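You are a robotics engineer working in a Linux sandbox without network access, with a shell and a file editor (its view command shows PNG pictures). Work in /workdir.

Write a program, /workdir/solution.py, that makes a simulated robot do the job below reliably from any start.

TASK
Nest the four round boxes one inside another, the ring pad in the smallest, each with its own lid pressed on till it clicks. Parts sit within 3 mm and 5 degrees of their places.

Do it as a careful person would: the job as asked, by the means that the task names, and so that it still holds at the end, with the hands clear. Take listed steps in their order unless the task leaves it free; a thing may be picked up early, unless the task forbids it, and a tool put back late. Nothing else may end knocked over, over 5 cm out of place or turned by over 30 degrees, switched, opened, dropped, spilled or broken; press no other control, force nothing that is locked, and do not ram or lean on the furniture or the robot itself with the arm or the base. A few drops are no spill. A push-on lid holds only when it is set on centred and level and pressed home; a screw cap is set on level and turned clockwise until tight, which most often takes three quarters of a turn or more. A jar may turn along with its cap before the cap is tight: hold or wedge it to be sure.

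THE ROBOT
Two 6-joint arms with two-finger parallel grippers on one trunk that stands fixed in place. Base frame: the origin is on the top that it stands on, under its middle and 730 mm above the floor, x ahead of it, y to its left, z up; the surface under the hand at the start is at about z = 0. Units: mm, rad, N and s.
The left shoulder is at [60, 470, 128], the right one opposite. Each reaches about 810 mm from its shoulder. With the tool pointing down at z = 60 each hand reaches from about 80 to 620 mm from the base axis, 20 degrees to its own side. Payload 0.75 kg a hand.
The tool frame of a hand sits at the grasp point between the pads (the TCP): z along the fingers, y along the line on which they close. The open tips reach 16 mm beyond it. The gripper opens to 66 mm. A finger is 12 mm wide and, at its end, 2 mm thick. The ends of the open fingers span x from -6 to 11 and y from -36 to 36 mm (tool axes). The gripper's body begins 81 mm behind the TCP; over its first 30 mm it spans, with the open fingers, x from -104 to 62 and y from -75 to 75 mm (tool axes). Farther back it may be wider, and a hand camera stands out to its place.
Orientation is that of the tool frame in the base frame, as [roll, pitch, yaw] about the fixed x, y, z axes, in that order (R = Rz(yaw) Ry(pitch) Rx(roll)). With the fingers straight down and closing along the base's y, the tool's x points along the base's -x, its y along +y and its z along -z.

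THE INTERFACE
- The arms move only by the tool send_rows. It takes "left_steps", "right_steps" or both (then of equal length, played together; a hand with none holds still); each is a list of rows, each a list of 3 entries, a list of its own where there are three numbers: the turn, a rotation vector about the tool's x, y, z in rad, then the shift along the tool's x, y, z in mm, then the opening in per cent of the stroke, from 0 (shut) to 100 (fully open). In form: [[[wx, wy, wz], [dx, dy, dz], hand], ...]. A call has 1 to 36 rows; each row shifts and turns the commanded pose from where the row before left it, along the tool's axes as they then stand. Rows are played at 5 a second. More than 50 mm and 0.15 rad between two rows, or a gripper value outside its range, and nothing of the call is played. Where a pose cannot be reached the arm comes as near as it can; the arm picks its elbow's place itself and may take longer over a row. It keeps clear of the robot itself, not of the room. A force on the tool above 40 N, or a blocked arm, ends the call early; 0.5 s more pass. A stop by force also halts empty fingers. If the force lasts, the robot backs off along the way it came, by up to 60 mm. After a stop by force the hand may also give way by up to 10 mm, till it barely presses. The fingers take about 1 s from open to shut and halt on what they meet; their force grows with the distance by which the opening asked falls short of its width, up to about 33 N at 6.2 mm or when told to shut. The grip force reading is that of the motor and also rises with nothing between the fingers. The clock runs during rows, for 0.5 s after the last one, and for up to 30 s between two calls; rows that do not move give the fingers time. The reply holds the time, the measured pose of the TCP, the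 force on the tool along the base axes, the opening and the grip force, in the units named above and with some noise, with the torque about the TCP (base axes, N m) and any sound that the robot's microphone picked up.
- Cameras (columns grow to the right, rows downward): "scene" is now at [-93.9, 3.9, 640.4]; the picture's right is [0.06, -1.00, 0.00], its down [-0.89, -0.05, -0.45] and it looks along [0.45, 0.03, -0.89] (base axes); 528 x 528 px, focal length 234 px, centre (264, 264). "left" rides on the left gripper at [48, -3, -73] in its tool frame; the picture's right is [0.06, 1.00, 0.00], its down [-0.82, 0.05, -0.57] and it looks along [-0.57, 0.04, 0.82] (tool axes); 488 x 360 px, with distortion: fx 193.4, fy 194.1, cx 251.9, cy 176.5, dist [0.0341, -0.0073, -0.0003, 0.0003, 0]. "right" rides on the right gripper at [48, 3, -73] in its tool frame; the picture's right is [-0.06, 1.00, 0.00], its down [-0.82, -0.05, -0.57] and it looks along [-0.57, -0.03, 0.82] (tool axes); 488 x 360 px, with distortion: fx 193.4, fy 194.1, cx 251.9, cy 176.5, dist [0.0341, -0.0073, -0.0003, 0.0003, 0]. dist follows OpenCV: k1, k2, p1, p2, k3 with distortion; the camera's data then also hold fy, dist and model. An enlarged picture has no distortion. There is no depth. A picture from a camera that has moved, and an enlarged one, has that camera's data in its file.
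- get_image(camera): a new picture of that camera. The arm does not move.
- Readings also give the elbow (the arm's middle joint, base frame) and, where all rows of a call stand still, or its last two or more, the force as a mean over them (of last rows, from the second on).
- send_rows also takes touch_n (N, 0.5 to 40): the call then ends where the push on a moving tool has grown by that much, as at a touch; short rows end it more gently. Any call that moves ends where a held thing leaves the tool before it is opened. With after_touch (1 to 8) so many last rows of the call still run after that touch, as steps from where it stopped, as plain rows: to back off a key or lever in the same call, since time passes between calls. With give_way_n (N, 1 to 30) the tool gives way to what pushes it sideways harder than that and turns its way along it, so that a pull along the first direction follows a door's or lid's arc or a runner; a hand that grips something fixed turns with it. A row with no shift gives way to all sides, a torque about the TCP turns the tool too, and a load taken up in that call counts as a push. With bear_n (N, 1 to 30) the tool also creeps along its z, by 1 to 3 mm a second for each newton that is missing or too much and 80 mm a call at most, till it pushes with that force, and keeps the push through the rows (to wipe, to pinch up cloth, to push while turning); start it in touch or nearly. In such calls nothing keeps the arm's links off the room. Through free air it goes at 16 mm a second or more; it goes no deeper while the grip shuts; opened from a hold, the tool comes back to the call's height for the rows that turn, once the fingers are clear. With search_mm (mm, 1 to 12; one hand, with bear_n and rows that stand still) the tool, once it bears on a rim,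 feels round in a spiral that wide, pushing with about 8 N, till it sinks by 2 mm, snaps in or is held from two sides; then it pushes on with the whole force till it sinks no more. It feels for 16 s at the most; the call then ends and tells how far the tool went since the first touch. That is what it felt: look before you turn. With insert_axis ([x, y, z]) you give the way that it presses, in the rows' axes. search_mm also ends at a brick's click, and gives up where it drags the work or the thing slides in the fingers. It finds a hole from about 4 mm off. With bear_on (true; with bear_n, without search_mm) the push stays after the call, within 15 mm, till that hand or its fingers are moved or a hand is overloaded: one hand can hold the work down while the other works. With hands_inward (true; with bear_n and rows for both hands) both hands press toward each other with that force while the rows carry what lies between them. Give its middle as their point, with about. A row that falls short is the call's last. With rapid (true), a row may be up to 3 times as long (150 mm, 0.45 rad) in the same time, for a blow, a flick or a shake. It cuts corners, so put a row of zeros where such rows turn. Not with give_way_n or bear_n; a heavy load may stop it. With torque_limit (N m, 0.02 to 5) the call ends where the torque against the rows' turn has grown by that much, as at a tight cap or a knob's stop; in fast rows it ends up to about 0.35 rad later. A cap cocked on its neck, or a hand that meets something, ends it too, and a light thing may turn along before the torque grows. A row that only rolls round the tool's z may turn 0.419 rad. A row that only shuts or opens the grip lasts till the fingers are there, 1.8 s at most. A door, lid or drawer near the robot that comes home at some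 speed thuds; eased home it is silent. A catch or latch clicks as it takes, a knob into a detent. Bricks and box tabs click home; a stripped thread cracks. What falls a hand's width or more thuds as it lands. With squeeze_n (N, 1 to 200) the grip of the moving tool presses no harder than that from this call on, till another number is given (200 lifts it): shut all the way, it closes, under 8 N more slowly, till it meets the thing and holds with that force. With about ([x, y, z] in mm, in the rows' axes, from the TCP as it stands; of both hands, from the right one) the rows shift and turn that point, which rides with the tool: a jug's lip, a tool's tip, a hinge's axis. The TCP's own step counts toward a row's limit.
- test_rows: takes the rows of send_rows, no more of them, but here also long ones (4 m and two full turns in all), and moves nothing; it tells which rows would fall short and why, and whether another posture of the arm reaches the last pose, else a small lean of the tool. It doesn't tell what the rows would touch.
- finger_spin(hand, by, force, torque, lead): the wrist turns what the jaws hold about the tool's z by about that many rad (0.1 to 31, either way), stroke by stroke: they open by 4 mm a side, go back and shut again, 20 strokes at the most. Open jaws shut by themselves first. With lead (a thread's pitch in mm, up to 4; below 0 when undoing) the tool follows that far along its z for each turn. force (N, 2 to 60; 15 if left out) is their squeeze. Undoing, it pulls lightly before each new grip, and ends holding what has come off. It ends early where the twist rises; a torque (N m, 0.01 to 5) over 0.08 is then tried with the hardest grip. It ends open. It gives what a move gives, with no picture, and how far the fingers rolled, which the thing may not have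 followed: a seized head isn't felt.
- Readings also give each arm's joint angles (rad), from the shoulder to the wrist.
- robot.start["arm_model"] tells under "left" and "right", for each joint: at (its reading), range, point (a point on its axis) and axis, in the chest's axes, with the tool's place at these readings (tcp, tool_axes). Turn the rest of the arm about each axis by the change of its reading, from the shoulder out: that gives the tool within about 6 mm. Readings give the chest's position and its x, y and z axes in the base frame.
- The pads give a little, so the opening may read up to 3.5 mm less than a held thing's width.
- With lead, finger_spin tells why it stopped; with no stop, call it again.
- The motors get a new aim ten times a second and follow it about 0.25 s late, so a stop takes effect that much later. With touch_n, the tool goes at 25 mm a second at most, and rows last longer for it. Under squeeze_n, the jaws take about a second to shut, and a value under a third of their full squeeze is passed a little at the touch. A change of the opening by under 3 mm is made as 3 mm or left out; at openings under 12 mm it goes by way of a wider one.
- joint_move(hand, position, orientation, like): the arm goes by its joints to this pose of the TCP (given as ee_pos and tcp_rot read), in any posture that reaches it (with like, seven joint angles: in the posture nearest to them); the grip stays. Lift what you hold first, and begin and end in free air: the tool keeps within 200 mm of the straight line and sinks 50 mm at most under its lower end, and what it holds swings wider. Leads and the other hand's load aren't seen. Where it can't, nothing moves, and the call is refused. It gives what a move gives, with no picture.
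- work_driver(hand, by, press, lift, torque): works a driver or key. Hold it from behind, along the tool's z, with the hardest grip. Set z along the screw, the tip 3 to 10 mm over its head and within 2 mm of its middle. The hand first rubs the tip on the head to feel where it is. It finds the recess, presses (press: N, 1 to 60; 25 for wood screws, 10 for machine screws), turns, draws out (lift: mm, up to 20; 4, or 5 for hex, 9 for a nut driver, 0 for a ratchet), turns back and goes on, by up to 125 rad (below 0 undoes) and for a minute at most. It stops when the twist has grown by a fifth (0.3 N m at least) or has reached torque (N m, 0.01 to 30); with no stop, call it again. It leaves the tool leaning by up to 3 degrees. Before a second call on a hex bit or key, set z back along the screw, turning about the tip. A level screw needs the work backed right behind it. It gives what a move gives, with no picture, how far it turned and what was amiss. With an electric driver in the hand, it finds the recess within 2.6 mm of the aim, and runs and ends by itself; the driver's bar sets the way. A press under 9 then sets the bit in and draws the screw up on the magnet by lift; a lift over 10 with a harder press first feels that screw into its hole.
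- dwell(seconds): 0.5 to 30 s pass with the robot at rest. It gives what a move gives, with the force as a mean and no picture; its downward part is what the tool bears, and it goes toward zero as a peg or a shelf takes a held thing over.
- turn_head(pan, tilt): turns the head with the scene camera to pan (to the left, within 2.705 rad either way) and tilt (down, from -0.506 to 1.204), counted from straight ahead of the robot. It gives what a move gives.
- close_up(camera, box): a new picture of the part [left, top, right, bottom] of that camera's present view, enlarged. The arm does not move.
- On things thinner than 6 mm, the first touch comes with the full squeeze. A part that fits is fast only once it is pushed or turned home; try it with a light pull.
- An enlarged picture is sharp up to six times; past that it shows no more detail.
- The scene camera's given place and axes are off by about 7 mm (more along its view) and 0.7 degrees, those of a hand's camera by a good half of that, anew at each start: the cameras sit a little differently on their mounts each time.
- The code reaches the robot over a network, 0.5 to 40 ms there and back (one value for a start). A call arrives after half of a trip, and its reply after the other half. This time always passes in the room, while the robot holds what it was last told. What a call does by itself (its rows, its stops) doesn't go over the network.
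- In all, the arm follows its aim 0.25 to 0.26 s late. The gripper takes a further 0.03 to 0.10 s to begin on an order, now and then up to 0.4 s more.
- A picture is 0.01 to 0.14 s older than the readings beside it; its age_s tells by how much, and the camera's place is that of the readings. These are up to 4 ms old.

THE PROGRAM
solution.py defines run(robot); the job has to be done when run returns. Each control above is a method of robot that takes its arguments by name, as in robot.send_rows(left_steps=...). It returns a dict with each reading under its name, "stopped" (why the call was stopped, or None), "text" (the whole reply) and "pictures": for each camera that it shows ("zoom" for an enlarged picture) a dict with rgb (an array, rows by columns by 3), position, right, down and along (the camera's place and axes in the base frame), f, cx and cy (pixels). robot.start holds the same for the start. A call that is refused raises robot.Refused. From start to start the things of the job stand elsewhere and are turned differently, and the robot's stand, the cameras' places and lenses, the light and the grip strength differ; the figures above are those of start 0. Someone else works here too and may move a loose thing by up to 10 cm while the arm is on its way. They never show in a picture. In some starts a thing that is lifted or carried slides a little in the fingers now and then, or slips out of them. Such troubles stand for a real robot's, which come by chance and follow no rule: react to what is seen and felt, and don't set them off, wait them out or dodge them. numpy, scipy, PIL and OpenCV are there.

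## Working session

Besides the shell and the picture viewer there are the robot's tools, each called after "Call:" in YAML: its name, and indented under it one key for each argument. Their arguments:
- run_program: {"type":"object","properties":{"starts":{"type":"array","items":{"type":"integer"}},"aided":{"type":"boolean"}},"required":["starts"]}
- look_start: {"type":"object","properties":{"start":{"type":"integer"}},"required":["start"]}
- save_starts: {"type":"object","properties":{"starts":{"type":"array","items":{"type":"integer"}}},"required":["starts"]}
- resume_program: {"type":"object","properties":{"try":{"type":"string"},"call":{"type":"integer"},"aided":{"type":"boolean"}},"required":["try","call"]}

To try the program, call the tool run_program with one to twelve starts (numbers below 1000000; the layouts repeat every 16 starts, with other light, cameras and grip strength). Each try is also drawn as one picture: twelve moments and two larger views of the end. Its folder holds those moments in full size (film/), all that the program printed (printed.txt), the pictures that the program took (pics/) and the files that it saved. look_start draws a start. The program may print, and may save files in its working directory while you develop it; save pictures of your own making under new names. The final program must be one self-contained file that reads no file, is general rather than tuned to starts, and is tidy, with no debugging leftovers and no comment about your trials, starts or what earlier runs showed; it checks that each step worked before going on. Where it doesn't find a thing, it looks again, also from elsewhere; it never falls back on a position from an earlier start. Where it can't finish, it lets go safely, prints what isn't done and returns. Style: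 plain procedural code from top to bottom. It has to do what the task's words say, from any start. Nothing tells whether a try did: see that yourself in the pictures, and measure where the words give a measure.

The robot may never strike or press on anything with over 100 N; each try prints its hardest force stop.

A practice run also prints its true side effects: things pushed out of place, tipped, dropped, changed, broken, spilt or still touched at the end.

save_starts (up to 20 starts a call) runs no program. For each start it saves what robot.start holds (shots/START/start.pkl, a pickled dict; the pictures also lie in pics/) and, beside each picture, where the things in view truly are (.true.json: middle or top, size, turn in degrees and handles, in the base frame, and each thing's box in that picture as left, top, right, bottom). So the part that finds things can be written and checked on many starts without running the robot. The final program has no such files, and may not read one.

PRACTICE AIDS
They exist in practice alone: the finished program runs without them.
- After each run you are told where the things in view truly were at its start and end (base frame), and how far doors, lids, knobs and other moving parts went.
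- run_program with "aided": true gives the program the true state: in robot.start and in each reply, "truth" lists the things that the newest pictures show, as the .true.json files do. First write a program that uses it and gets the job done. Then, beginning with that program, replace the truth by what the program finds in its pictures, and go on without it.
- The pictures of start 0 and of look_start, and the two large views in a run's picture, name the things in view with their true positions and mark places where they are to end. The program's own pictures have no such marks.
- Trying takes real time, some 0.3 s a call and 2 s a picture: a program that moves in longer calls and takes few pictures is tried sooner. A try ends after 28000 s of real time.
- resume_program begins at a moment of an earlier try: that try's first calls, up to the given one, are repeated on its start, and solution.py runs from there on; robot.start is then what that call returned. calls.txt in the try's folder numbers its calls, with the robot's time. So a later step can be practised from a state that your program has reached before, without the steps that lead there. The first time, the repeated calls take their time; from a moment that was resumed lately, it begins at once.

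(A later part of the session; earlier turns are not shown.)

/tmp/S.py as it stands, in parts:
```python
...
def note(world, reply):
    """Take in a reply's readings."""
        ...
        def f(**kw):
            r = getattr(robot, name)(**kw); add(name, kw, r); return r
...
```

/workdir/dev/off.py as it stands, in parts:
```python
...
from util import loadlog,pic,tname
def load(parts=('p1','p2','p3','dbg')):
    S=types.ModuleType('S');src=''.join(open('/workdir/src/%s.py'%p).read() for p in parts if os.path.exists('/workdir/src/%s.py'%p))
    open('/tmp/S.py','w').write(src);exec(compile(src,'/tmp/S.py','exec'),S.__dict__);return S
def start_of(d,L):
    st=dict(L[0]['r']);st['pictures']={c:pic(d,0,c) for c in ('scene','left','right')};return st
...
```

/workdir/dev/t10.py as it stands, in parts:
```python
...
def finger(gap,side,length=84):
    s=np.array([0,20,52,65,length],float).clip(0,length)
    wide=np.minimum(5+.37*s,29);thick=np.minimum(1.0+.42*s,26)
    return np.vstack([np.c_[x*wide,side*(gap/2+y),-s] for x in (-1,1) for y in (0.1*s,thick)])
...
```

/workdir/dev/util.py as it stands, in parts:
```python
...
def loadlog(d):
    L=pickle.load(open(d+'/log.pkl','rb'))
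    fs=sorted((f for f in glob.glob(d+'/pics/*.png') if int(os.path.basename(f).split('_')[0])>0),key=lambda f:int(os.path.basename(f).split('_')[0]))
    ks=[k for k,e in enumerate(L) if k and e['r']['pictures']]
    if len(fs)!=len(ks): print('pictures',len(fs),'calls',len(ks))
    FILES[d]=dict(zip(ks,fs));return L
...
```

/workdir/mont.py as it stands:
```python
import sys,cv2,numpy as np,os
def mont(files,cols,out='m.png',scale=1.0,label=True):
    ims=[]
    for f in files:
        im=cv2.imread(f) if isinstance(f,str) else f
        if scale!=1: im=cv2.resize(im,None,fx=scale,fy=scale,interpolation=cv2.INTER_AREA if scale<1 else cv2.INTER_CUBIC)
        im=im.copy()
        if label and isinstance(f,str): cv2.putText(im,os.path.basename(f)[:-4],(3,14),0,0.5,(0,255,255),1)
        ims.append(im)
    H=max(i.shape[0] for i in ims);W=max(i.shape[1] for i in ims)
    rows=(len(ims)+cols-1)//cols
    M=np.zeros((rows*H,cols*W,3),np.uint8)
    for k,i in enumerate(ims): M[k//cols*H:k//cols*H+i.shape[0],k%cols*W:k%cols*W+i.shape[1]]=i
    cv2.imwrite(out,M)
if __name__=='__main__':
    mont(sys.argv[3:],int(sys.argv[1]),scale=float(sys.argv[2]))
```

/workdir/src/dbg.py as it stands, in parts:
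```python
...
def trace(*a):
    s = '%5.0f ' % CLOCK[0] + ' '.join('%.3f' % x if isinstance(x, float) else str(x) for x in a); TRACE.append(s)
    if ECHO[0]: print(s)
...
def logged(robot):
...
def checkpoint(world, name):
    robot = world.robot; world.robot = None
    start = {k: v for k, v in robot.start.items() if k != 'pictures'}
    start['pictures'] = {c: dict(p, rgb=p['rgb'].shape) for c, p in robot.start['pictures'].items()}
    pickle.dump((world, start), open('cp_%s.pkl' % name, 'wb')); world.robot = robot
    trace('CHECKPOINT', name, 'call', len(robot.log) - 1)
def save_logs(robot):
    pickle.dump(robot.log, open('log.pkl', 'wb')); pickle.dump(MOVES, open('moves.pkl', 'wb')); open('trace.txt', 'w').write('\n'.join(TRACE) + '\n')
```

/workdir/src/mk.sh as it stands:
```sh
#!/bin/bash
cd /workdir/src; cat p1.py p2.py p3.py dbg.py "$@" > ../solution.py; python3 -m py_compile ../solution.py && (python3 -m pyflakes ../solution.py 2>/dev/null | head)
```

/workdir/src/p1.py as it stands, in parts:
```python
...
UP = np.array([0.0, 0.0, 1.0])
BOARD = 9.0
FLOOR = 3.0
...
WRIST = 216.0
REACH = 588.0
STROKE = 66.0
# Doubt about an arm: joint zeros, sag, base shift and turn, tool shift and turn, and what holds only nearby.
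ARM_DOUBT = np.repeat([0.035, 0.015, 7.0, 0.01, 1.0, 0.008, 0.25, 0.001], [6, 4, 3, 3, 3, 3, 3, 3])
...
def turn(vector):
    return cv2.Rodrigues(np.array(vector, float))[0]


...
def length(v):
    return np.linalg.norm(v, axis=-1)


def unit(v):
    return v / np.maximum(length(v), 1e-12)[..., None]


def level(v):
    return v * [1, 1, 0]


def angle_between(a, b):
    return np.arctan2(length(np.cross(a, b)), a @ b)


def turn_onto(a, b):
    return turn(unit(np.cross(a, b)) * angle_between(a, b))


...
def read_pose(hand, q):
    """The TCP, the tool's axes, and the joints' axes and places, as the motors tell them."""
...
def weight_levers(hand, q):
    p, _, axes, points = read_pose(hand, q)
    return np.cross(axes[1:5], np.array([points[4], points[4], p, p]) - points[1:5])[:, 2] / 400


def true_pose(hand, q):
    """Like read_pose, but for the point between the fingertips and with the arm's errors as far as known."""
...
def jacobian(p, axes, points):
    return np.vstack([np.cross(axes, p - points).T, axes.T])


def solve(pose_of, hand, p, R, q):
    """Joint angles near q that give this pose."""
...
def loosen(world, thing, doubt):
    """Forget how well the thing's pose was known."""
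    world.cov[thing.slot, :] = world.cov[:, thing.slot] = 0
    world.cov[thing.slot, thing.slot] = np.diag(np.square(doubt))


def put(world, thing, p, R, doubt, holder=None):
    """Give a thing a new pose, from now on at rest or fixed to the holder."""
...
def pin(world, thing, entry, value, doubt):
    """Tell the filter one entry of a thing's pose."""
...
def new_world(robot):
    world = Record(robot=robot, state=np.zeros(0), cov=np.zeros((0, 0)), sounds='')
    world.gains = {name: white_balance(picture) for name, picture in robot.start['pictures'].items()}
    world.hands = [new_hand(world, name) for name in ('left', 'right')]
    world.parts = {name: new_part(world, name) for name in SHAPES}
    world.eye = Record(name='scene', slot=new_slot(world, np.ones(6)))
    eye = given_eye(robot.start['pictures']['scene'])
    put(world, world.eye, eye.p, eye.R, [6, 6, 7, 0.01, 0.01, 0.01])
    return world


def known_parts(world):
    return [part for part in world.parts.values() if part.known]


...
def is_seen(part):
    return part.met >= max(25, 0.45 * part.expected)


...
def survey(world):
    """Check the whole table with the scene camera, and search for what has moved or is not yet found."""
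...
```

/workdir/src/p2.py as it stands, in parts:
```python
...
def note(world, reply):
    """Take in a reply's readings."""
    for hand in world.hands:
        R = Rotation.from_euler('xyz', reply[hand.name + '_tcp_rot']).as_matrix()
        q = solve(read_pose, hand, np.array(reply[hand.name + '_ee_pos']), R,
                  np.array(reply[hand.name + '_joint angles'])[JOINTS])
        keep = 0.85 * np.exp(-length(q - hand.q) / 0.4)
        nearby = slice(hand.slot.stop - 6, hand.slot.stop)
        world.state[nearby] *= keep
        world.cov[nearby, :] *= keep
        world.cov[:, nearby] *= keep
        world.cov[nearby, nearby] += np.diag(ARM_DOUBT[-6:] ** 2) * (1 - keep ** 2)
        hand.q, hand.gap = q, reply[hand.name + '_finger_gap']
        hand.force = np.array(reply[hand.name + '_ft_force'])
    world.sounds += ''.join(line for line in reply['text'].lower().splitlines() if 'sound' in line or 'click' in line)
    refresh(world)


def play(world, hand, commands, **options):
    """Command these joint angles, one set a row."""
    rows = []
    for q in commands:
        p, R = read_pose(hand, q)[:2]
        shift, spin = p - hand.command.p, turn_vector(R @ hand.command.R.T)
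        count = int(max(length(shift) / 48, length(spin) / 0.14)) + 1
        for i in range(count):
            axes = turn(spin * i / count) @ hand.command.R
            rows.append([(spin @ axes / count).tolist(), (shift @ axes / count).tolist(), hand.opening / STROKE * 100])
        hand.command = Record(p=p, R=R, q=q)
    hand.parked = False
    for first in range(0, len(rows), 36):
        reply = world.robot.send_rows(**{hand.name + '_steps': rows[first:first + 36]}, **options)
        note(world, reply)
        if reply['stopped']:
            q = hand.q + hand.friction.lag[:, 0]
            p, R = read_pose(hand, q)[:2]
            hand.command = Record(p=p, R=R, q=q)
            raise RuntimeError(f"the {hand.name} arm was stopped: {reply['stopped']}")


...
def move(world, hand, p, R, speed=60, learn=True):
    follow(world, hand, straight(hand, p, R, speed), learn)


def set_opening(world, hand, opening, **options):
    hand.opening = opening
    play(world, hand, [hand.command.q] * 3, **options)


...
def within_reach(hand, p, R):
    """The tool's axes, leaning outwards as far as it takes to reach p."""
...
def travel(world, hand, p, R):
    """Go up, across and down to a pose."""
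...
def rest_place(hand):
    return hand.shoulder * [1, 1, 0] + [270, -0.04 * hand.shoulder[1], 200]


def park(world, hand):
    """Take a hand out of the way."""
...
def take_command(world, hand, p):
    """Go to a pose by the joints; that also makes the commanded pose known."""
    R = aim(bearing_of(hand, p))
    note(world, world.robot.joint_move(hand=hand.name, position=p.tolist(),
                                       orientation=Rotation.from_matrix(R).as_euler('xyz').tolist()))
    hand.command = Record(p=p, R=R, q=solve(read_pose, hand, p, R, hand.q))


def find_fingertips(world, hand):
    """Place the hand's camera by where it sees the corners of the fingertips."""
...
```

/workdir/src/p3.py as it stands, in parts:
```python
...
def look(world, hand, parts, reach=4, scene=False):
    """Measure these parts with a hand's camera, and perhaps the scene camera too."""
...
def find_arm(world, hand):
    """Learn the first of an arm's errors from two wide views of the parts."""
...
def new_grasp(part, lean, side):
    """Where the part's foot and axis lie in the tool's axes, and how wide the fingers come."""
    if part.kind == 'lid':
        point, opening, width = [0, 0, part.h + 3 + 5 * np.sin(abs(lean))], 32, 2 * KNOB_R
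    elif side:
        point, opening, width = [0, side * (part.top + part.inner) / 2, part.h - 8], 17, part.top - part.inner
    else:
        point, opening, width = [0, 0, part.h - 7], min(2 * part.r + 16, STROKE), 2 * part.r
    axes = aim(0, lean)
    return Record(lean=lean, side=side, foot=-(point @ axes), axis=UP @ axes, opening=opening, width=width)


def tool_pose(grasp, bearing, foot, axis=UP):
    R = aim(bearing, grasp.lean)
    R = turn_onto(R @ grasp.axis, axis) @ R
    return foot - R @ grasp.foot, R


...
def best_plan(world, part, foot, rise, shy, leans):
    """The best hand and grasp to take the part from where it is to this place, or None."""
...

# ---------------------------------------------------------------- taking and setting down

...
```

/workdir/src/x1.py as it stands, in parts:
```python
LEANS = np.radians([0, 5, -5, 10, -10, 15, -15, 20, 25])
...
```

```bash
cd /workdir && cat > dev/k1.py <<'E'
import sys;sys.path.insert(0,'/workdir/dev')
from off import *
from scipy.spatial.transform import Rotation
S=load()
def series(d):
    L=loadlog(d)
    st=start_of(d,L)
    w=S.new_world(types.SimpleNamespace(start=st))
    H={h.name:h for h in w.hands};out={'left':[],'right':[]}
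    for e in L[1:]:
        r=e['r']
        if e['call']=='joint_move':
            h=H[e['kw']['hand']];p=np.array(e['kw']['position']);R=Rotation.from_euler('xyz',e['kw']['orientation']).as_matrix()
            S.note(w,r);h.command=S.Record(p=p,R=R,q=S.solve(S.read_pose,h,p,R,h.q))
        if e['call']=='send_rows':
            S.note(w,r)
            for n,h in H.items():
                rows=e['kw'].get(n+'_steps')
                if not rows: continue
                p,R=h.command.p,h.command.R
                for wv,dv,_ in rows:
                    p=p+R@dv;R=R@S.turn(wv)
                h.command=S.Record(p=p,R=R,q=S.solve(S.read_pose,h,p,R,h.q))
                pp,RR,ax,pts=S.read_pose(h,h.q)
                J=S.jacobian(pp,ax,pts);J[:3]/=1000
                tau=J.T@np.r_[r[n+'_ft_force'],r[n+'_moment']]
                out[n].append((r['time'],h.command.q-h.q,tau,S.weight_levers(h,h.q),np.array(r[n+'_ft_force']),h.q.copy()))
    return out
if __name__=='__main__':
    o=series(sys.argv[1])
    for n in o:
        print(n)
        for t,dq,tau,lev,F,q in o[n]: print('%4.0f'%t,(dq*1000).round(1),tau.round(2),lev.round(2),F)
        D=np.array([x[1] for x in o[n]]);T=np.array([x[2] for x in o[n]]);Lv=np.array([x[3] for x in o[n]])
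        for j in range(6):
            A=np.c_[D[:,j],np.ones(len(D))]
            c=np.linalg.lstsq(A,T[:,j],rcond=None)[0];print(j,c,np.std(A@c-T[:,j]).round(3),np.std(T[:,j]).round(3))
E
python3 dev/k1.py runs/011_start5
```

```text
left
   3 [ -0.3 -22.1  -3.   -1.7   2.2  -3. ] [ 0.04  0.44 -3.57  0.13 -2.24  0.01] [-0.69 -0.74  0.    0.01] [12.9 -1.1  2.7]
  13 [ -2.3 -10.8  -4.2   2.2   1.3  -1.6] [-0.23  0.22 -0.46 -0.17 -0.25 -0.03] [-0.67 -0.75 -0.02 -0.04] [ 1.8 -1.6  0.5]
  17 [ -0.  -14.3  -5.9   2.8  -0.2  -4.6] [ 0.16  1.06  2.9  -0.24  1.09 -0.03] [-0.8  -0.73  0.06 -0.06] [-3.5  5.4 -4.7]
  22 [  0.6 -14.7  -6.    1.1  -1.    3.8] [ 0.11  0.6  -0.12  0.   -0.47 -0.05] [-0.7  -0.74  0.02  0.03] [ 2.4 -0.4 -1.5]
  40 [ -1.2 -16.7  -5.2   2.9   1.5   3.2] [-0.01  0.31  0.46  0.04  0.03  0.  ] [-1.04 -0.7   0.01  0.02] [-1.   0.5 -1.1]
  43 [ -1.4 -13.1  -4.4   2.5  -2.5  -7. ] [-0.18  0.37  0.61 -0.05  0.43 -0.01] [-1.04 -0.68  0.02  0.02] [-0.7  0.9 -0.2]
  45 [ -1.2 -15.9   1.5   0.9  -3.5  -3.7] [ 0.28 -1.66 -2.52  0.23 -0.78  0.01] [-1.05 -0.66  0.02  0.02] [ 4.6 -3.   3.6]
  47 [ -0.6 -16.9  -3.7  -1.    5.6  -2.7] [ 0.14  0.27  0.26  0.16 -0.15  0.03] [-1.05 -0.66  0.02  0.02] [-0.8 -0.1 -1.2]
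  49 [ -0.8 -16.6  -4.1  -1.1   5.8  -2.8] [-0.02  0.07 -1.04  0.06 -0.74  0.01] [-1.05 -0.66  0.02  0.02] [ 3.3 -1.6 -0.9]
  51 [ -0.1 -31.6  -6.5  -0.6   1.2  -0.5] [-0.16  0.96 -1.04  0.04 -0.95  0.04] [-1.05 -0.68  0.02  0.03] [ 5.6 -2.4 -2.5]
  57 [ -1.3 -18.4  -7.4   3.8   3.5   2.2] [ 0.08 -0.25 -0.89  0.02 -0.41 -0.02] [-1.13 -0.73  0.02  0.01] [ 2.2 -2.1  1. ]
  60 [ -1.3 -18.3  -5.8   0.5   0.2  -2.6] [-0.53 -0.42 -0.9  -0.2  -0.39 -0.01] [-1.13 -0.72  0.02  0.01] [ 2.7 -0.8  1.1]
  62 [ -0.7 -16.4  -6.   -1.4  -3.1  -5.4] [-0.16  0.79  2.55 -0.1   1.61  0.04] [-1.13 -0.72  0.02  0.02] [-5.4  5.2 -1. ]
  65 [ -2.5 -21.6  -5.5   3.4   4.   -4.4] [-0.12  0.32 -0.61 -0.11 -0.57 -0.02] [-1.13 -0.72  0.02  0.01] [ 2.5 -1.8 -0.8]
  67 [ -1.1 -19.5  -8.2   2.1  -1.7  -3.5] [ 0.33  0.91  2.02  0.09  0.87 -0.02] [-1.13 -0.72  0.02  0.02] [-4.8  3.3 -2.3]
  68 [ -0.4 -21.7  -7.4  -0.9   0.6   0.3] [0.25 1.08 1.86 0.07 0.66 0.03] [-1.13 -0.72  0.02  0.02] [-4.   2.7 -2.7]
  70 [ -0.9 -27.2  -4.7   4.5   0.4   1.5] [ 0.04  0.28 -0.4  -0.03 -0.34 -0.  ] [-1.13 -0.72  0.02  0.01] [ 1.7 -1.6 -0.5]
  72 [ -0.2 -19.7  -6.7   1.    3.6   1.2] [ 0.1  -1.34 -3.4   0.11 -1.65  0.01] [-1.13 -0.72  0.02  0.01] [ 7.3 -6.8  3. ]
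  74 [ -0.1 -22.2  -7.    2.2   0.3   3. ] [ 0.04  0.97  1.43 -0.09  0.47 -0.03] [-1.13 -0.71  0.02  0.02] [-2.5  2.2 -2.3]
  76 [ -0.6 -21.4  -5.5   2.4  -2.    0.8] [-0.01  0.94  2.04 -0.08  1.21  0.01] [-1.13 -0.71  0.02  0.02] [-3.8  3.4 -1.2]
  78 [ -0.6 -18.1  -4.3   2.4  -1.3  -3.5] [ 0.12  0.18 -0.03  0.04  0.05  0.04] [-1.13 -0.71  0.02  0.01] [ 0.4 -0.8  0. ]
  80 [ -0.5 -18.4  -4.9   2.4   1.6  -4. ] [-0.13 -0.33 -0.37 -0.07  0.1  -0.02] [-1.13 -0.71  0.02  0.01] [ 1.  -0.4  1.3]
  83 [ -0.9 -17.1  -2.8   2.2  -3.8  -4.3] [0.5  0.44 2.23 0.17 1.52 0.02] [-1.13 -0.71  0.02  0.01] [-6.   3.8  0. ]
  85 [ -0.8 -14.2   0.7   2.4  -3.3  -3.5] [-0.11 -2.22 -1.08 -0.03  0.18 -0.02] [-1.13 -0.71  0.02  0.01] [-0.7  1.   4.9]
  88 [ 0.1 -8.4  2.1  0.5 -4.5 -1.9] [-0.01 -5.66 -5.29  0.09 -0.85  0.  ] [-1.13 -0.7   0.02  0.01] [ 5.5 -4.8 13.1]
  89 [ 0.5 -8.9 -1.   0.5  2.2 -3.3] [ 0.16 -2.   -1.92  0.15 -0.27  0.02] [-1.13 -0.7   0.02  0.01] [ 1.9 -2.2  4.8]
  92 [ -1.8 -28.8 -10.3   2.6   6.9  -1.3] [-0.18  1.13 -0.62 -0.12 -0.89  0.01] [-1.13 -0.72  0.02  0.01] [ 4.2 -3.2 -2.4]
  96 [ -4.9 -14.2  -2.2   0.1  -1.1  -5.2] [-0.12 -0.26 -2.39  0.1  -1.07  0.05] [-0.7  -0.75  0.02  0.01] [ 6.7 -0.4  3.8]
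0 [60.77  0.07] 0.19 0.2
1 [-147.44   -2.77] 1.161 1.398
2 [-362.6    -2.03] 1.647 1.934
3 [-28.71   0.05] 0.107 0.117
4 [-136.27   -0.07] 0.794 0.893
5 [-2.31 -0.  ] 0.024 0.024
right
   6 [ -4.6 -21.7   0.2   3.5  -4.5  -4.9] [-0.31 -0.11 -3.14 -0.15 -1.54  0.01] [-0.69 -0.74 -0.    0.01] [ 9.7 -0.4  4.1]
  28 [ 1.  -1.1 -5.   0.3 -3.1  1. ] [ 0.5  -0.25  1.15  0.26  0.81  0.05] [-0.69 -0.75  0.02 -0.04] [-3.7 -3.2 -0.7]
  31 [ -2.8 -14.4  -8.8   1.1  -2.5  -6.6] [0.19 1.13 2.3  0.28 0.54 0.03] [-0.81 -0.73 -0.04 -0.07] [-2.4 -3.7 -5. ]
  36 [ -2.6 -15.6  -5.2   1.9   1.6   1.8] [ 0.29  0.33 -0.51  0.11 -0.89 -0.01] [-0.68 -0.75 -0.    0.  ] [ 2.8  1.2 -1.6]
 102 [ -0.4 -14.1  -4.9  -0.3  -4.8   3. ] [ 0.25  0.24  1.68  0.06  1.58 -0.01] [-1.23 -0.73  0.03 -0.02] [-4.1 -3.7  0.8]
 105 [ -1.7 -17.6  -6.    1.2   1.2   1. ] [ 0.62  1.14  1.8   0.06  0.68 -0.01] [-1.23 -0.71  0.03 -0.03] [-4.4 -2.8 -2.3]
 107 [ -2.4 -12.5  -4.4   1.8  -2.9  -6.5] [ 0.94 -0.5   0.08  0.23  0.27 -0.04] [-1.23 -0.7   0.04 -0.03] [-2.3  0.2  1.2]
 109 [ -2.3 -11.4 -12.7  -0.2   4.    2.3] [0.11 0.73 2.75 0.02 1.56 0.01] [-1.23 -0.7   0.04 -0.03] [-6.8 -6.8 -0.5]
 111 [ -3.  -11.3 -12.2   4.6   2.4  -0.5] [0.51 0.41 2.89 0.18 1.83 0.01] [-1.23 -0.7   0.03 -0.03] [-8.2 -7.1  0.4]
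 113 [ -0.5 -33.1 -11.9   1.7   4.1  -3. ] [-0.1   1.21 -0.2  -0.01 -0.62 -0.04] [-1.23 -0.71  0.03 -0.02] [ 2.8  2.5 -2.7]
 120 [  1.  -14.5  -7.3  -4.1  -2.2   8.1] [0.19 0.86 1.78 0.05 0.39 0.01] [-0.89 -0.69 -0.02 -0.04] [-1.9 -3.6 -3.3]
 123 [  0.6 -16.4  -6.6  -1.8   0.5  -0.1] [-0.06  0.55  1.8   0.02  0.65  0.02] [-0.89 -0.67 -0.02 -0.04] [-1.6 -4.6 -1.8]
 125 [ -0.4 -19.6  -3.7  -2.   -4.    3.6] [-0.22  1.27  2.2   0.08  0.52  0.06] [-0.9  -0.65 -0.02 -0.04] [-1.1 -4.4 -3.9]
 127 [  0.6 -16.   -8.4   0.4  -0.3   5.8] [-0.08  0.8   1.36  0.12  0.17  0.02] [-0.89 -0.65 -0.02 -0.04] [-0.8 -2.8 -2.9]
 129 [  1.  -15.2  -8.7  -0.9   1.7   1. ] [-0.08  0.55  0.81  0.04  0.11  0.01] [-0.89 -0.65 -0.02 -0.04] [-0.3 -1.5 -1.8]
 132 [  0.8 -15.4  -8.5  -1.1   2.7   0. ] [-0.06  0.83  1.02  0.03 -0.05  0.  ] [-0.89 -0.64 -0.02 -0.04] [-0.4 -1.7 -3.1]
 134 [  0.7 -14.6  -7.7  -1.4   0.1   1.8] [-0.43  0.66  1.01 -0.05  0.17  0.02] [-0.89 -0.64 -0.02 -0.04] [ 0.4 -2.2 -2.1]
 136 [  0.3 -12.9  -8.3  -2.    0.1   5. ] [-0.24 -0.1   0.5  -0.02  0.3   0.02] [-0.89 -0.64 -0.02 -0.04] [-0.1 -2.   0.4]
 138 [ 1.1 -7.1 -7.4 -1.8 -0.7  3.9] [-0.3  -1.26  0.49  0.02  0.74  0.06] [-0.89 -0.63 -0.02 -0.04] [-1.  -4.6  3.9]
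 140 [ 0.5 -0.6 -3.2 -4.1 -4.4  3.4] [ 0.31 -1.23  1.86  0.2   1.34 -0.03] [-0.89 -0.63 -0.02 -0.05] [-3.9 -8.5  3.9]
 144 [ 0.4  7.2 -0.5 -4.  -2.8  4.4] [ 0.47 -3.35  0.68  0.42  1.58  0.04] [-0.89 -0.63 -0.02 -0.05] [-4.8 -9.3 10.2]
 146 [ 4.   9.2  0.1  2.2 -1.6  3.1] [-0.4  -0.77 -0.6  -0.3   0.12 -0.09] [-0.89 -0.63 -0.02 -0.06] [ 1.3 -0.1  2.6]
 148 [ -0.5 -18.7  -9.    1.6  -2.4   0.8] [-0.02  0.88 -0.09 -0.12 -0.51 -0.03] [-0.89 -0.67 -0.02 -0.06] [ 1.   2.3 -2.8]
0 [-71.42   0.06] 0.323 0.349
1 [-89.31  -0.94] 0.666 1.042
2 [-179.9    -0.23] 1.138 1.303
3 [-17.66   0.06] 0.145 0.151
4 [-15.7    0.41] 0.815 0.816
5 [1.9 0. ] 0.033 0.033
```

```bash
cd /workdir && python3 - <<'E'
import re
p='src/p1.py';s=open(p).read()
s=s.replace("cov=np.zeros((0, 0)), sounds='')","cov=np.zeros((0, 0)), clicked=False)")
s=s.replace("REACH = 588.0\n","REACH = 588.0\nLEANS = np.radians([0, 5, -5, 10, -10, 15, -15, 20, 25])\n")
open(p,'w').write(s)
p='src/p2.py';s=open(p).read()
s=s.replace("""    world.sounds += ''.join(line for line in reply['text'].lower().splitlines() if 'sound' in line or 'click' in line)
""","""    heard = ' '.join(line for line in reply['text'].lower().splitlines() if line.startswith('heard'))
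    world.clicked |= 'snap' in heard or 'click' in heard
""")
open(p,'w').write(s)
p='src/p3.py';s=open(p).read()
i=s.index("# ---------------------------------------------------------------- taking and setting down")
s=s[:i].rstrip('\n')+'\n'
open(p,'w').write(s)
E
cat > src/p4.py <<'E'


# ---------------------------------------------------------------- taking and setting down

def settle(world, hand, goal, tolerance, tries=3):
    """Bring the hand to the pose that goal() gives, as near as its friction allows."""
    for _ in range(tries):
        p, R = goal()
        if length(level(p - hand.p)) < tolerance and abs(p[2] - hand.p[2]) < 1.5:
            break
        move(world, hand, p, R, 20)


def rise(world, hand, height, speed=50):
    p = hand.p + height * UP
    move(world, hand, p, within_reach(hand, p, hand.R), speed)


def attach(world, hand, part):
    """The fingers centre and align what they hold in the direction in which they close."""
    across = hand.R[:, 1]
    p = part.p + across * ((hand.p + hand.R @ hand.grasp.foot - part.p) @ across)
    axis = unit(part.R[:, 2] - across * (part.R[:, 2] @ across))
    hand.load = part
    put(world, part, p, turn_onto(part.R[:, 2], axis) @ part.R, hold_doubt(hand, 2.0), hand)


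def hold_doubt(hand, size):
    return size * np.array([1, 1 if hand.grasp.side else 0.3, 1, 0.04 if hand.grasp.side else 0.005, 0.03, 0.03])


def pick(world, part, plan):
    hand, grasp = plan.hand, plan.grasp

    def pose(height=0.0):
        p, R = tool_pose(grasp, plan.taking, part.p, part.R[:, 2])
        p = p + height * part.R[:, 2]
        return p, within_reach(hand, p, R)

    trace('PICK', part.name, hand.name, 'lean', grasp.lean, 'side', grasp.side, 'bearings', plan.taking, plan.bearing, 'cost', plan.cost)
    hand.opening, hand.grasp = grasp.opening, grasp
    travel(world, hand, *pose(55))
    loosen(world, part, [3, 3, 2, 0.04, 0.04, 0.001])
    for height, reach in ((22, 9), (0, 3)):
        look(world, hand, [part], reach)
        if not is_seen(part):
            part.known = False
            raise RuntimeError(f'the {part.name} is not where it was')
        move(world, hand, *pose(height), 45)
    settle(world, hand, pose, 1.5, 2)
    set_opening(world, hand, 0, squeeze_n=7 if part.kind == 'pad' else 200)
    trace('gap', hand.gap, 'of', grasp.width)
    attach(world, hand, part)


def load_pose(plan, foot, axis=UP):
    """The hand's pose that brings the foot of what it holds to this place."""
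    hand = plan.hand
    held = Record(lean=plan.grasp.lean, foot=(hand.load.p - hand.p) @ hand.R, axis=hand.load.R[:, 2] @ hand.R)
    p, R = tool_pose(held, plan.bearing, foot, axis)
    for _ in range(3):
        R = within_reach(hand, p, R)
        p = foot - R @ held.foot
    return p, R


def look_at_load(world, hand, others, reach=4):
    loosen(world, hand.load, hold_doubt(hand, reach / 4))
    return look(world, hand, [hand.load] + others, reach, True)


def bring(world, plan, target, spot, heights):
    """Carry the load over the place that spot() gives and lower it by stages, looking at each."""
    hand = plan.hand
    rise(world, hand, 30, 40)
    look_at_load(world, hand, [], 9)
    travel(world, hand, *load_pose(plan, spot() + heights[0] * UP))
    for height in heights[1:]:
        look_at_load(world, hand, [target])
        move(world, hand, *load_pose(plan, spot() + height * UP), 35)


def let_go(world, hand, opening):
    part, hand.load = hand.load, None
    set_opening(world, hand, opening)
    put(world, part, part.p, part.R, [2, 2, 2, 0.04, 0.04, 0.001])


def floor_of(box):
    return box.p + FLOOR * UP


def rim_of(box):
    return box.p + box.h * UP


def off_centre(part, box):
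    return length(level(part.p - box.p))


def tilt_of(part):
    return angle_between(part.R[:, 2], UP)


def plan_for(world, part, foot, height, shy=0.0):
    plan = best_plan(world, part, foot, height, shy, LEANS)
    if plan is None:
        raise RuntimeError(f'no hand can take the {part.name} to its place')
    return plan


# ---------------------------------------------------------------- the steps of the job

def nest_open_box(world, box, outer):
    """Take an open box by its wall and stand it in the next one, far enough aside to leave room for the finger."""
    shy = 6.5
    plan = plan_for(world, box, floor_of(outer), outer.h, shy)
    hand = plan.hand
    pick(world, box, plan)
    aside = shy * unit(level(floor_of(outer) - load_pose(plan, floor_of(outer))[0]))

    def spot():
        return floor_of(outer) + aside

    top = world.parts['teal box'].h + BOARD - spot()[2]
    bring(world, plan, outer, spot, (top + 25, outer.h - 10, 25, 6))
    look_at_load(world, hand, [outer])
    settle(world, hand, lambda: load_pose(plan, spot() + 5 * UP), 1.5, 1)
    move(world, hand, *load_pose(plan, spot() - 1.5 * UP), 15, learn=False)
    look_at_load(world, hand, [outer])
    let_go(world, hand, 13)
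    box.within = outer
    rise(world, hand, 45, 35)
    look(world, hand, [box, outer], 6, True)
    trace('RESULT', box.name, box.p - floor_of(outer), tilt_of(box))


def insert_pad(world, pad, box):
    plan = plan_for(world, pad, rim_of(box) - 11 * UP, 40)
    hand = plan.hand
    pick(world, pad, plan)
    bring(world, plan, box, lambda: rim_of(box), (35, 15, 4))
    look_at_load(world, hand, [box], 2)
    settle(world, hand, lambda: load_pose(plan, rim_of(box) + 3 * UP), 0.7)
    depth = hand.p[2] - pad.p[2] - 1.5
    move(world, hand, *load_pose(plan, rim_of(box) - depth * UP), 12, learn=False)
    trace('pad', pad.p - rim_of(box), depth)
    let_go(world, hand, 46)
    put(world, pad, floor_of(box), np.eye(3), [1, 1, 4, 0.1, 0.1, 0.001])
    pad.within = box
    rise(world, hand, 30)
    look(world, hand, [pad, box], 5, True)
    trace('RESULT', pad.name, pad.p - floor_of(box), tilt_of(pad))


def press(world, hand):
    """Push straight down, harder and harder, till the lid clicks."""
    axes, start = true_pose(hand, hand.q)[2], hand.command.q
    bend = -jacobian(hand.p, axes, hand.joints)[2]
    bend *= 1 / (bend @ bend)
    for depth in np.arange(3, 40, 2.5):
        if world.clicked:
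            break
        play(world, hand, [start + (depth - 1.25) * bend, start + depth * bend, start + depth * bend])
        trace('press', depth, hand.p, hand.force, world.clicked)
    move(world, hand, hand.p, hand.R, learn=False)


def close_box(world, lid, box):
    seat = lid.h - FLOOR
    plan = plan_for(world, lid, rim_of(box) - seat * UP, 40)
    hand = plan.hand
    pick(world, lid, plan)
    bring(world, plan, box, lambda: rim_of(box), (35, 15, 4))
    look_at_load(world, hand, [box], 2)
    settle(world, hand, lambda: load_pose(plan, rim_of(box) + 3 * UP), 0.7)
    world.clicked = False
    for depth in (5, seat):
        move(world, hand, *load_pose(plan, rim_of(box) - depth * UP), 12, learn=False)
        trace('lid', depth, lid.p - rim_of(box))
    press(world, hand)
    if not world.clicked:
        raise RuntimeError(f'the {lid.name} did not click')
    lid.under, lid.within = box.h - seat, box.within
    for part in list(world.parts.values()):
        if part is box or part.within is box:
            del world.parts[part.name]
    return plan


def set_closed_box(world, plan, outer):
    hand, lid = plan.hand, plan.hand.load

    def spot():
        return floor_of(outer) + lid.under * UP

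    look_at_load(world, hand, [outer], 3)
    settle(world, hand, lambda: load_pose(plan, spot() + 3 * UP), 0.6)
    move(world, hand, *load_pose(plan, spot() - 1.5 * UP), 12, learn=False)
    let_go(world, hand, 28)
    lid.within = outer
    rise(world, hand, 25)
    look(world, hand, [lid, outer], 4, True)
    trace('RESULT', lid.name, lid.p - spot(), tilt_of(lid))


def begin(robot):
    world = new_world(robot)
    for hand in world.hands:
        take_command(world, hand, rest_place(hand))
        find_fingertips(world, hand)
        hand.parked = True
    survey(world)
    teal = world.parts['teal box']
    for entry, value, doubt in ((2, BOARD, 0.1), (3, 0, 0.001), (4, 0, 0.001)):
        pin(world, teal, entry, value, doubt)
    for hand in world.hands:
        find_arm(world, hand)
    return world
E
cat > src/x2.py <<'E'
def run(robot):
    robot = logged(robot)
    try:
        world = begin(robot)
        P = dict(world.parts)
        for p in known_parts(world): trace(p.name, p.p, p.R[:2, 2] * 1000)
        checkpoint(world, 'begin')
        nest_open_box(world, P['pink box'], P['teal box']); checkpoint(world, 'pink')
        nest_open_box(world, P['yellow box'], P['pink box']); checkpoint(world, 'yellow')
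        insert_pad(world, P['grey pad'], P['purple box']); checkpoint(world, 'pad')
        plan = close_box(world, P['purple lid'], P['purple box']); hand = plan.hand
        let_go(world, hand, 32); rise(world, hand, 25); lid = P['purple lid']; outer = P['yellow box']
        look(world, hand, [lid], 5); checkpoint(world, 'purple')
        plan = plan_for(world, lid, floor_of(outer) + lid.under * UP, 90)
        pick(world, lid, plan)
        bring(world, plan, outer, lambda: floor_of(outer) + lid.under * UP, (110, 55, 20, 6))
        set_closed_box(world, plan, outer); checkpoint(world, 'purplein')
        for c, o in (('yellow', 'pink'), ('pink', 'teal')):
            plan = close_box(world, P[c + ' lid'], P[c + ' box'])
            rise(world, plan.hand, 6, 15)
            set_closed_box(world, plan, P[o + ' box']); checkpoint(world, c + 'lid')
        plan = close_box(world, P['teal lid'], P['teal box']); hand = plan.hand
        let_go(world, hand, 32); rise(world, hand, 25); look(world, hand, [P['teal lid']], 5, True)
        park(world, hand)
    finally:
        save_logs(robot)
E
sed -i 's/cat p1.py p2.py p3.py dbg.py/cat p1.py p2.py p3.py p4.py dbg.py/' mk.sh; sed -i "s/('p1','p2','p3','dbg')/('p1','p2','p3','p4','dbg')/" dev/off.py; ./mk.sh x2.py
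```

```text
sed: can't read mk.sh: No such file or directory
bash: ./mk.sh: No such file or directory
```

Call:
run_program:
  starts: [5]
  aided: true

```text
start 5: the program ran to its end; ended at 149 s after 89 calls; force stops 0; side effects: none; picture: runs/012_start5/film.png
truly, at the start (base frame, mm): pink round box middle [170.0, -280.0, 45.0], turned -28.0 degrees; yellow round box middle [390.0, 170.0, 34.0], turned -90.0 degrees; purple round box middle [190.0, -120.0, 22.0], turned -90.0 degrees; ring pad middle [147.0, -23.0, 20.0], turned 41.0 degrees; teal round lid middle [219.0, 325.0, 28.0], turned 31.0 degrees; pink round lid middle [392.0, -256.0, 26.0], turned -48.0 degrees; yellow round lid middle [426.0, 288.0, 25.0], turned 28.0 degrees; purple round lid middle [405.0, -105.0, 23.0], turned -90.0 degrees; teal round box middle [295.0, 5.0, 57.0], turned -90.0 degrees; round box board middle [295.0, 5.0, 5.0], turned 90.0 degrees
truly, at the end (base frame, mm): pink round box middle [170.0, -280.0, 45.0], turned -28.0 degrees; yellow round box middle [392.0, 169.0, 34.0], turned -90.0 degrees; purple round box middle [185.0, -112.0, 22.0], turned -93.0 degrees; ring pad middle [147.0, -23.0, 20.0], turned 41.0 degrees; teal round lid middle [219.0, 325.0, 28.0], turned 31.0 degrees; pink round lid middle [392.0, -256.0, 26.0], turned -48.0 degrees; yellow round lid middle [392.0, 169.0, 60.0], turned 12.0 degrees; purple round lid middle [185.0, -112.0, 38.0], turned -115.0 degrees; teal round box middle [295.0, 5.0, 57.0], turned -90.0 degrees; round box board middle [295.0, 5.0, 5.0], turned 90.0 degrees
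```

```bash
cd /workdir && mv src/mk.sh . ; sed -i 's/cat p1.py p2.py p3.py dbg.py/cat p1.py p2.py p3.py p4.py dbg.py/' mk.sh; ./mk.sh x2.py; grep -c nest_open_box solution.py; grep -n "def load" dev/off.py
```

```text
3
6:def load(parts=('p1','p2','p3','p4','dbg')):
```

Call:
run_program:
  starts: [5]
  aided: true

```text
start 5: the program crashed; ended at 43 s after 24 calls; force stops 0; side effects: none; picture: runs/013_start5/film.png
truly, at the start (base frame, mm): pink round box middle [170.0, -280.0, 45.0], turned -28.0 degrees; yellow round box middle [390.0, 170.0, 34.0], turned -90.0 degrees; purple round box middle [190.0, -120.0, 22.0], turned -90.0 degrees; ring pad middle [147.0, -23.0, 20.0], turned 41.0 degrees; teal round lid middle [219.0, 325.0, 28.0], turned 31.0 degrees; pink round lid middle [392.0, -256.0, 26.0], turned -48.0 degrees; yellow round lid middle [426.0, 288.0, 25.0], turned 28.0 degrees; purple round lid middle [405.0, -105.0, 23.0], turned -90.0 degrees; teal round box middle [295.0, 5.0, 57.0], turned -90.0 degrees; round box board middle [295.0, 5.0, 5.0], turned 90.0 degrees
truly, at the end (base frame, mm): pink round box middle [161.0, -275.0, 45.0], turned -27.0 degrees; yellow round box middle [390.0, 170.0, 34.0], turned -90.0 degrees; purple round box middle [190.0, -120.0, 22.0], turned -90.0 degrees; ring pad middle [147.0, -23.0, 20.0], turned 41.0 degrees; teal round lid middle [219.0, 325.0, 28.0], turned 31.0 degrees; pink round lid middle [392.0, -256.0, 26.0], turned -48.0 degrees; yellow round lid middle [426.0, 288.0, 25.0], turned 28.0 degrees; purple round lid middle [405.0, -105.0, 23.0], turned -90.0 degrees; teal round box middle [295.0, 5.0, 57.0], turned -90.0 degrees; round box board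 middle [295.0, 5.0, 5.0], turned 90.0 degrees
Traceback (most recent call last):
  File "solution.py", line 1171, in run
    nest_open_box(world, P['pink box'], P['teal box']); checkpoint(world, 'pink')
    ~~~~~~~~~~~~~^^^^^^^^^^^^^^^^^^^^^^^^^^^^^^^^^^^^^
  File "solution.py", line 1031, in nest_open_box
    bring(world, plan, outer, spot, (top + 25, outer.h - 10, 25, 6))
    ~~~~~^^^^^^^^^^^^^^^^^^^^^^^^^^^^^^^^^^^^^^^^^^^^^^^^^^^^^^^^^^^
  File "solution.py", line 980, in bring
    rise(world, hand, 30, 40)
    ~~~~^^^^^^^^^^^^^^^^^^^^^
  File "solution.py", line 921, in rise
    move(world, hand, p, within_reach(hand, p, hand.R), speed)
    ~~~~^^^^^^^^^^^^^^^^^^^^^^^^^^^^^^^^^^^^^^^^^^^^^^^^^^^^^^
  File "solution.py", line 689, in move
    follow(world, hand, straight(hand, p, R, speed), learn)
    ~~~~~~^^^^^^^^^^^^^^^^^^^^^^^^^^^^^^^^^^^^^^^^^^^^^^^^^
  File "solution.py", line 668, in follow
    play(world, hand, commands + commands[-1:] * 2 + [path[-1] + middle + 0.2 * way * band])
    ~~~~^^^^^^^^^^^^^^^^^^^^^^^^^^^^^^^^^^^^^^^^^^^^^^^^^^^^^^^^^^^^^^^^^^^^^^^^^^^^^^^^^^^^
  File "solution.py", line 653, in play
    raise RuntimeError(f"the {hand.name} arm was stopped: {reply['stopped']}")
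RuntimeError: the right arm was stopped: stopped in row 8 (right hand): the held thing left the tool; the commanded pose is now the measured one
```

```bash
cd /workdir && grep -v "fit scene f[67]" runs/013_start5/trace.txt | cut -c1-200 | sed -n '20,$p'; ls runs/013_start5/pics runs/013_start5/film
```

```text
   31 purple lid [ 404.89 -102.64    8.87] [-0.34  0.29]
   31 grey pad [146.02 -21.16  11.3 ] [-0.25 -0.14]
   31 CHECKPOINT begin call 17
   31 PICK pink box right lean 0.000 side 1 bearings 1.051 1.374 cost 2.016
   35    move r [ 120.4 -251.   128.7] short [0.2 0.5 1.3] [ 1.1  0.8 -5.1 -1.3  4.7 -3.2] F [ 0.8 -0.3 -3.3]
   35    fit right f339 pib:178/188 pub:36/36 pil:34/40
   35    pink box [ 169.38 -278.58   10.75] axis [10.17 -4.57] sd [2.45 2.43 0.74 6.55 4.18]
   37    move r [ 121.5 -250.3   98.8] short [-0.1 -0.7 -1.1] [-1.5  0.5  3.7  1.4 -2.8 -4.7] F [-2.9 -2.7  0. ]
   37    fit right f310 pib:139/148 pub:51/55 pil:20/20
   37    pink box [ 169.45 -278.63   10.82] axis [10.15 -3.66] sd [2.45 2.43 0.69 5.13 3.49]
   40    move r [ 121.  -250.3   76.2] short [ 0.2 -0.6 -0.5] [-1.4 -1.6  3.2 -0.2 -2.7  1.6] F [-0.1  1.9  1.9]
   41 gap 2.200 of 2.750
   44    TEXT 24 stopped in row 8 (right hand): the held thing left the tool; the commanded pose is now the measured one ['stopped in row 8 (right hand): the held thing left the tool; the commanded po
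runs/013_start5/film:
00_0s.png
01_6s.png
02_6s.png
03_13s.png
04_23s.png
05_23s.png
06_31s.png
07_31s.png
08_37s.png
09_43s.png
10_43s.png
11_43s.png

runs/013_start5/pics:
000_left.json
000_left.png
000_right.json
000_right.png
000_scene.json
000_scene.png
003_zoom.json
003_zoom.png
007_zoom.json
007_zoom.png
008_zoom.json
008_zoom.png
009_zoom.json
009_zoom.png
012_left.json
012_left.png
014_left.json
014_left.png
018_right.json
018_right.png
021_right.json
021_right.png
023_zoom.json
023_zoom.png
026_zoom.json
026_zoom.png
```

View /workdir/runs/013_start5/film.png

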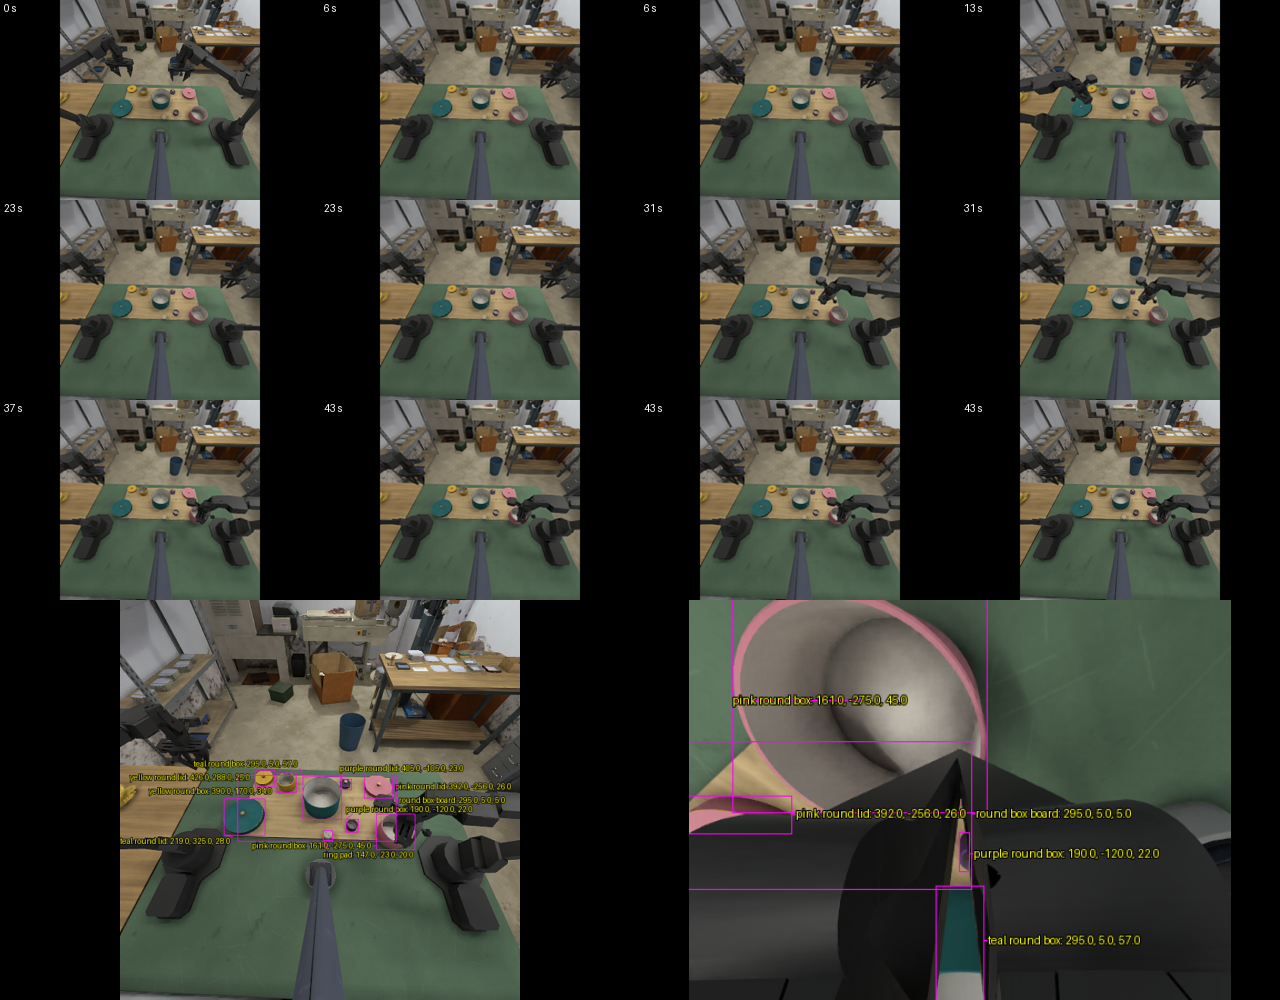

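```bash
cd /workdir && python3 - <<'E'
p='src/p2.py';s=open(p).read()
s=s.replace("""            q = hand.q + hand.friction.lag[:, 0]
            p, R = read_pose(hand, q)[:2]
            hand.command = Record(p=p, R=R, q=q)
""","""            p, R = read_pose(hand, hand.q)[:2]
            hand.command = Record(p=p, R=R, q=hand.q)
""")
open(p,'w').write(s)
p='src/p3.py';s=open(p).read()
s=s.replace("part.h - 8], 17","part.h - DEPTH[0]], 17")
open(p,'w').write(s)
E
cat > src/x3.py <<'E'
DEPTH = [8]
def run(robot):
    robot = logged(robot)
    try:
        world = begin(robot)
        P = dict(world.parts)
        for name in ('pink box', 'yellow box'):
          for depth in (22, 16, 12, 9):
            DEPTH[0] = depth
            box = P[name]
            if not box.known: survey(world)
            home = level(box.p) + BOARD * UP
            plan = plan_for(world, box, home, 40); hand = plan.hand
            try:
                pick(world, box, plan)
                trace('DEPTH', depth, 'true', box.h + BOARD - hand.p[2])
                for k in range(2):
                    rise(world, hand, 22, 30)
                    loosen(world, box, [3, 3, 3, .2, .1, .1])
                    look(world, hand, [box], 15, True); look_at_load(world, hand, [], 4)
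                move(world, hand, *load_pose(plan, home + 4 * UP), 30)
                look_at_load(world, hand, [], 4)
                move(world, hand, *load_pose(plan, home - 1 * UP), 30)
                let_go(world, hand, 17); rise(world, hand, 45)
                look(world, hand, [box], 9, True)
            except RuntimeError as e:
                trace('ERR', e); hand.load = None; box.holder = None
                put(world, box, home, np.eye(3), [10, 10, 1, .01, .01, .001])
                set_opening(world, hand, 17); rise(world, hand, 45); look(world, hand, [box], 20, True)
    finally:
        save_logs(robot)
E
./mk.sh x3.py; cat > tr.sh <<'E'
#!/bin/bash
grep -v "fit scene f[67]" /workdir/runs/$1*/trace.txt | cut -c1-${2:-200}
E
chmod +x tr.sh
```

```text
(no output)
```

Call:
run_program:
  starts: [5]
  aided: true

```text
start 5: the program ran to its end; ended at 231 s after 197 calls; force stops 0; side effects: none; picture: runs/014_start5/film.png
truly, at the start (base frame, mm): pink round box middle [170.0, -280.0, 45.0], turned -28.0 degrees; yellow round box middle [390.0, 170.0, 34.0], turned -90.0 degrees; purple round box middle [190.0, -120.0, 22.0], turned -90.0 degrees; ring pad middle [147.0, -23.0, 20.0], turned 41.0 degrees; teal round lid middle [219.0, 325.0, 28.0], turned 31.0 degrees; pink round lid middle [392.0, -256.0, 26.0], turned -48.0 degrees; yellow round lid middle [426.0, 288.0, 25.0], turned 28.0 degrees; purple round lid middle [405.0, -105.0, 23.0], turned -90.0 degrees; teal round box middle [295.0, 5.0, 57.0], turned -90.0 degrees; round box board middle [295.0, 5.0, 5.0], turned 90.0 degrees
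truly, at the end (base frame, mm): pink round box middle [175.0, -283.0, 45.0], turned -25.0 degrees; yellow round box middle [392.0, 173.0, 34.0], turned -85.0 degrees; purple round box middle [190.0, -120.0, 22.0], turned -90.0 degrees; ring pad middle [147.0, -23.0, 20.0], turned 41.0 degrees; teal round lid middle [219.0, 325.0, 28.0], turned 31.0 degrees; pink round lid middle [392.0, -256.0, 26.0], turned -48.0 degrees; yellow round lid middle [426.0, 288.0, 25.0], turned 28.0 degrees; purple round lid middle [405.0, -105.0, 23.0], turned -90.0 degrees; teal round box middle [295.0, 5.0, 57.0], turned -90.0 degrees; round box board middle [295.0, 5.0, 5.0], turned 90.0 degrees
```

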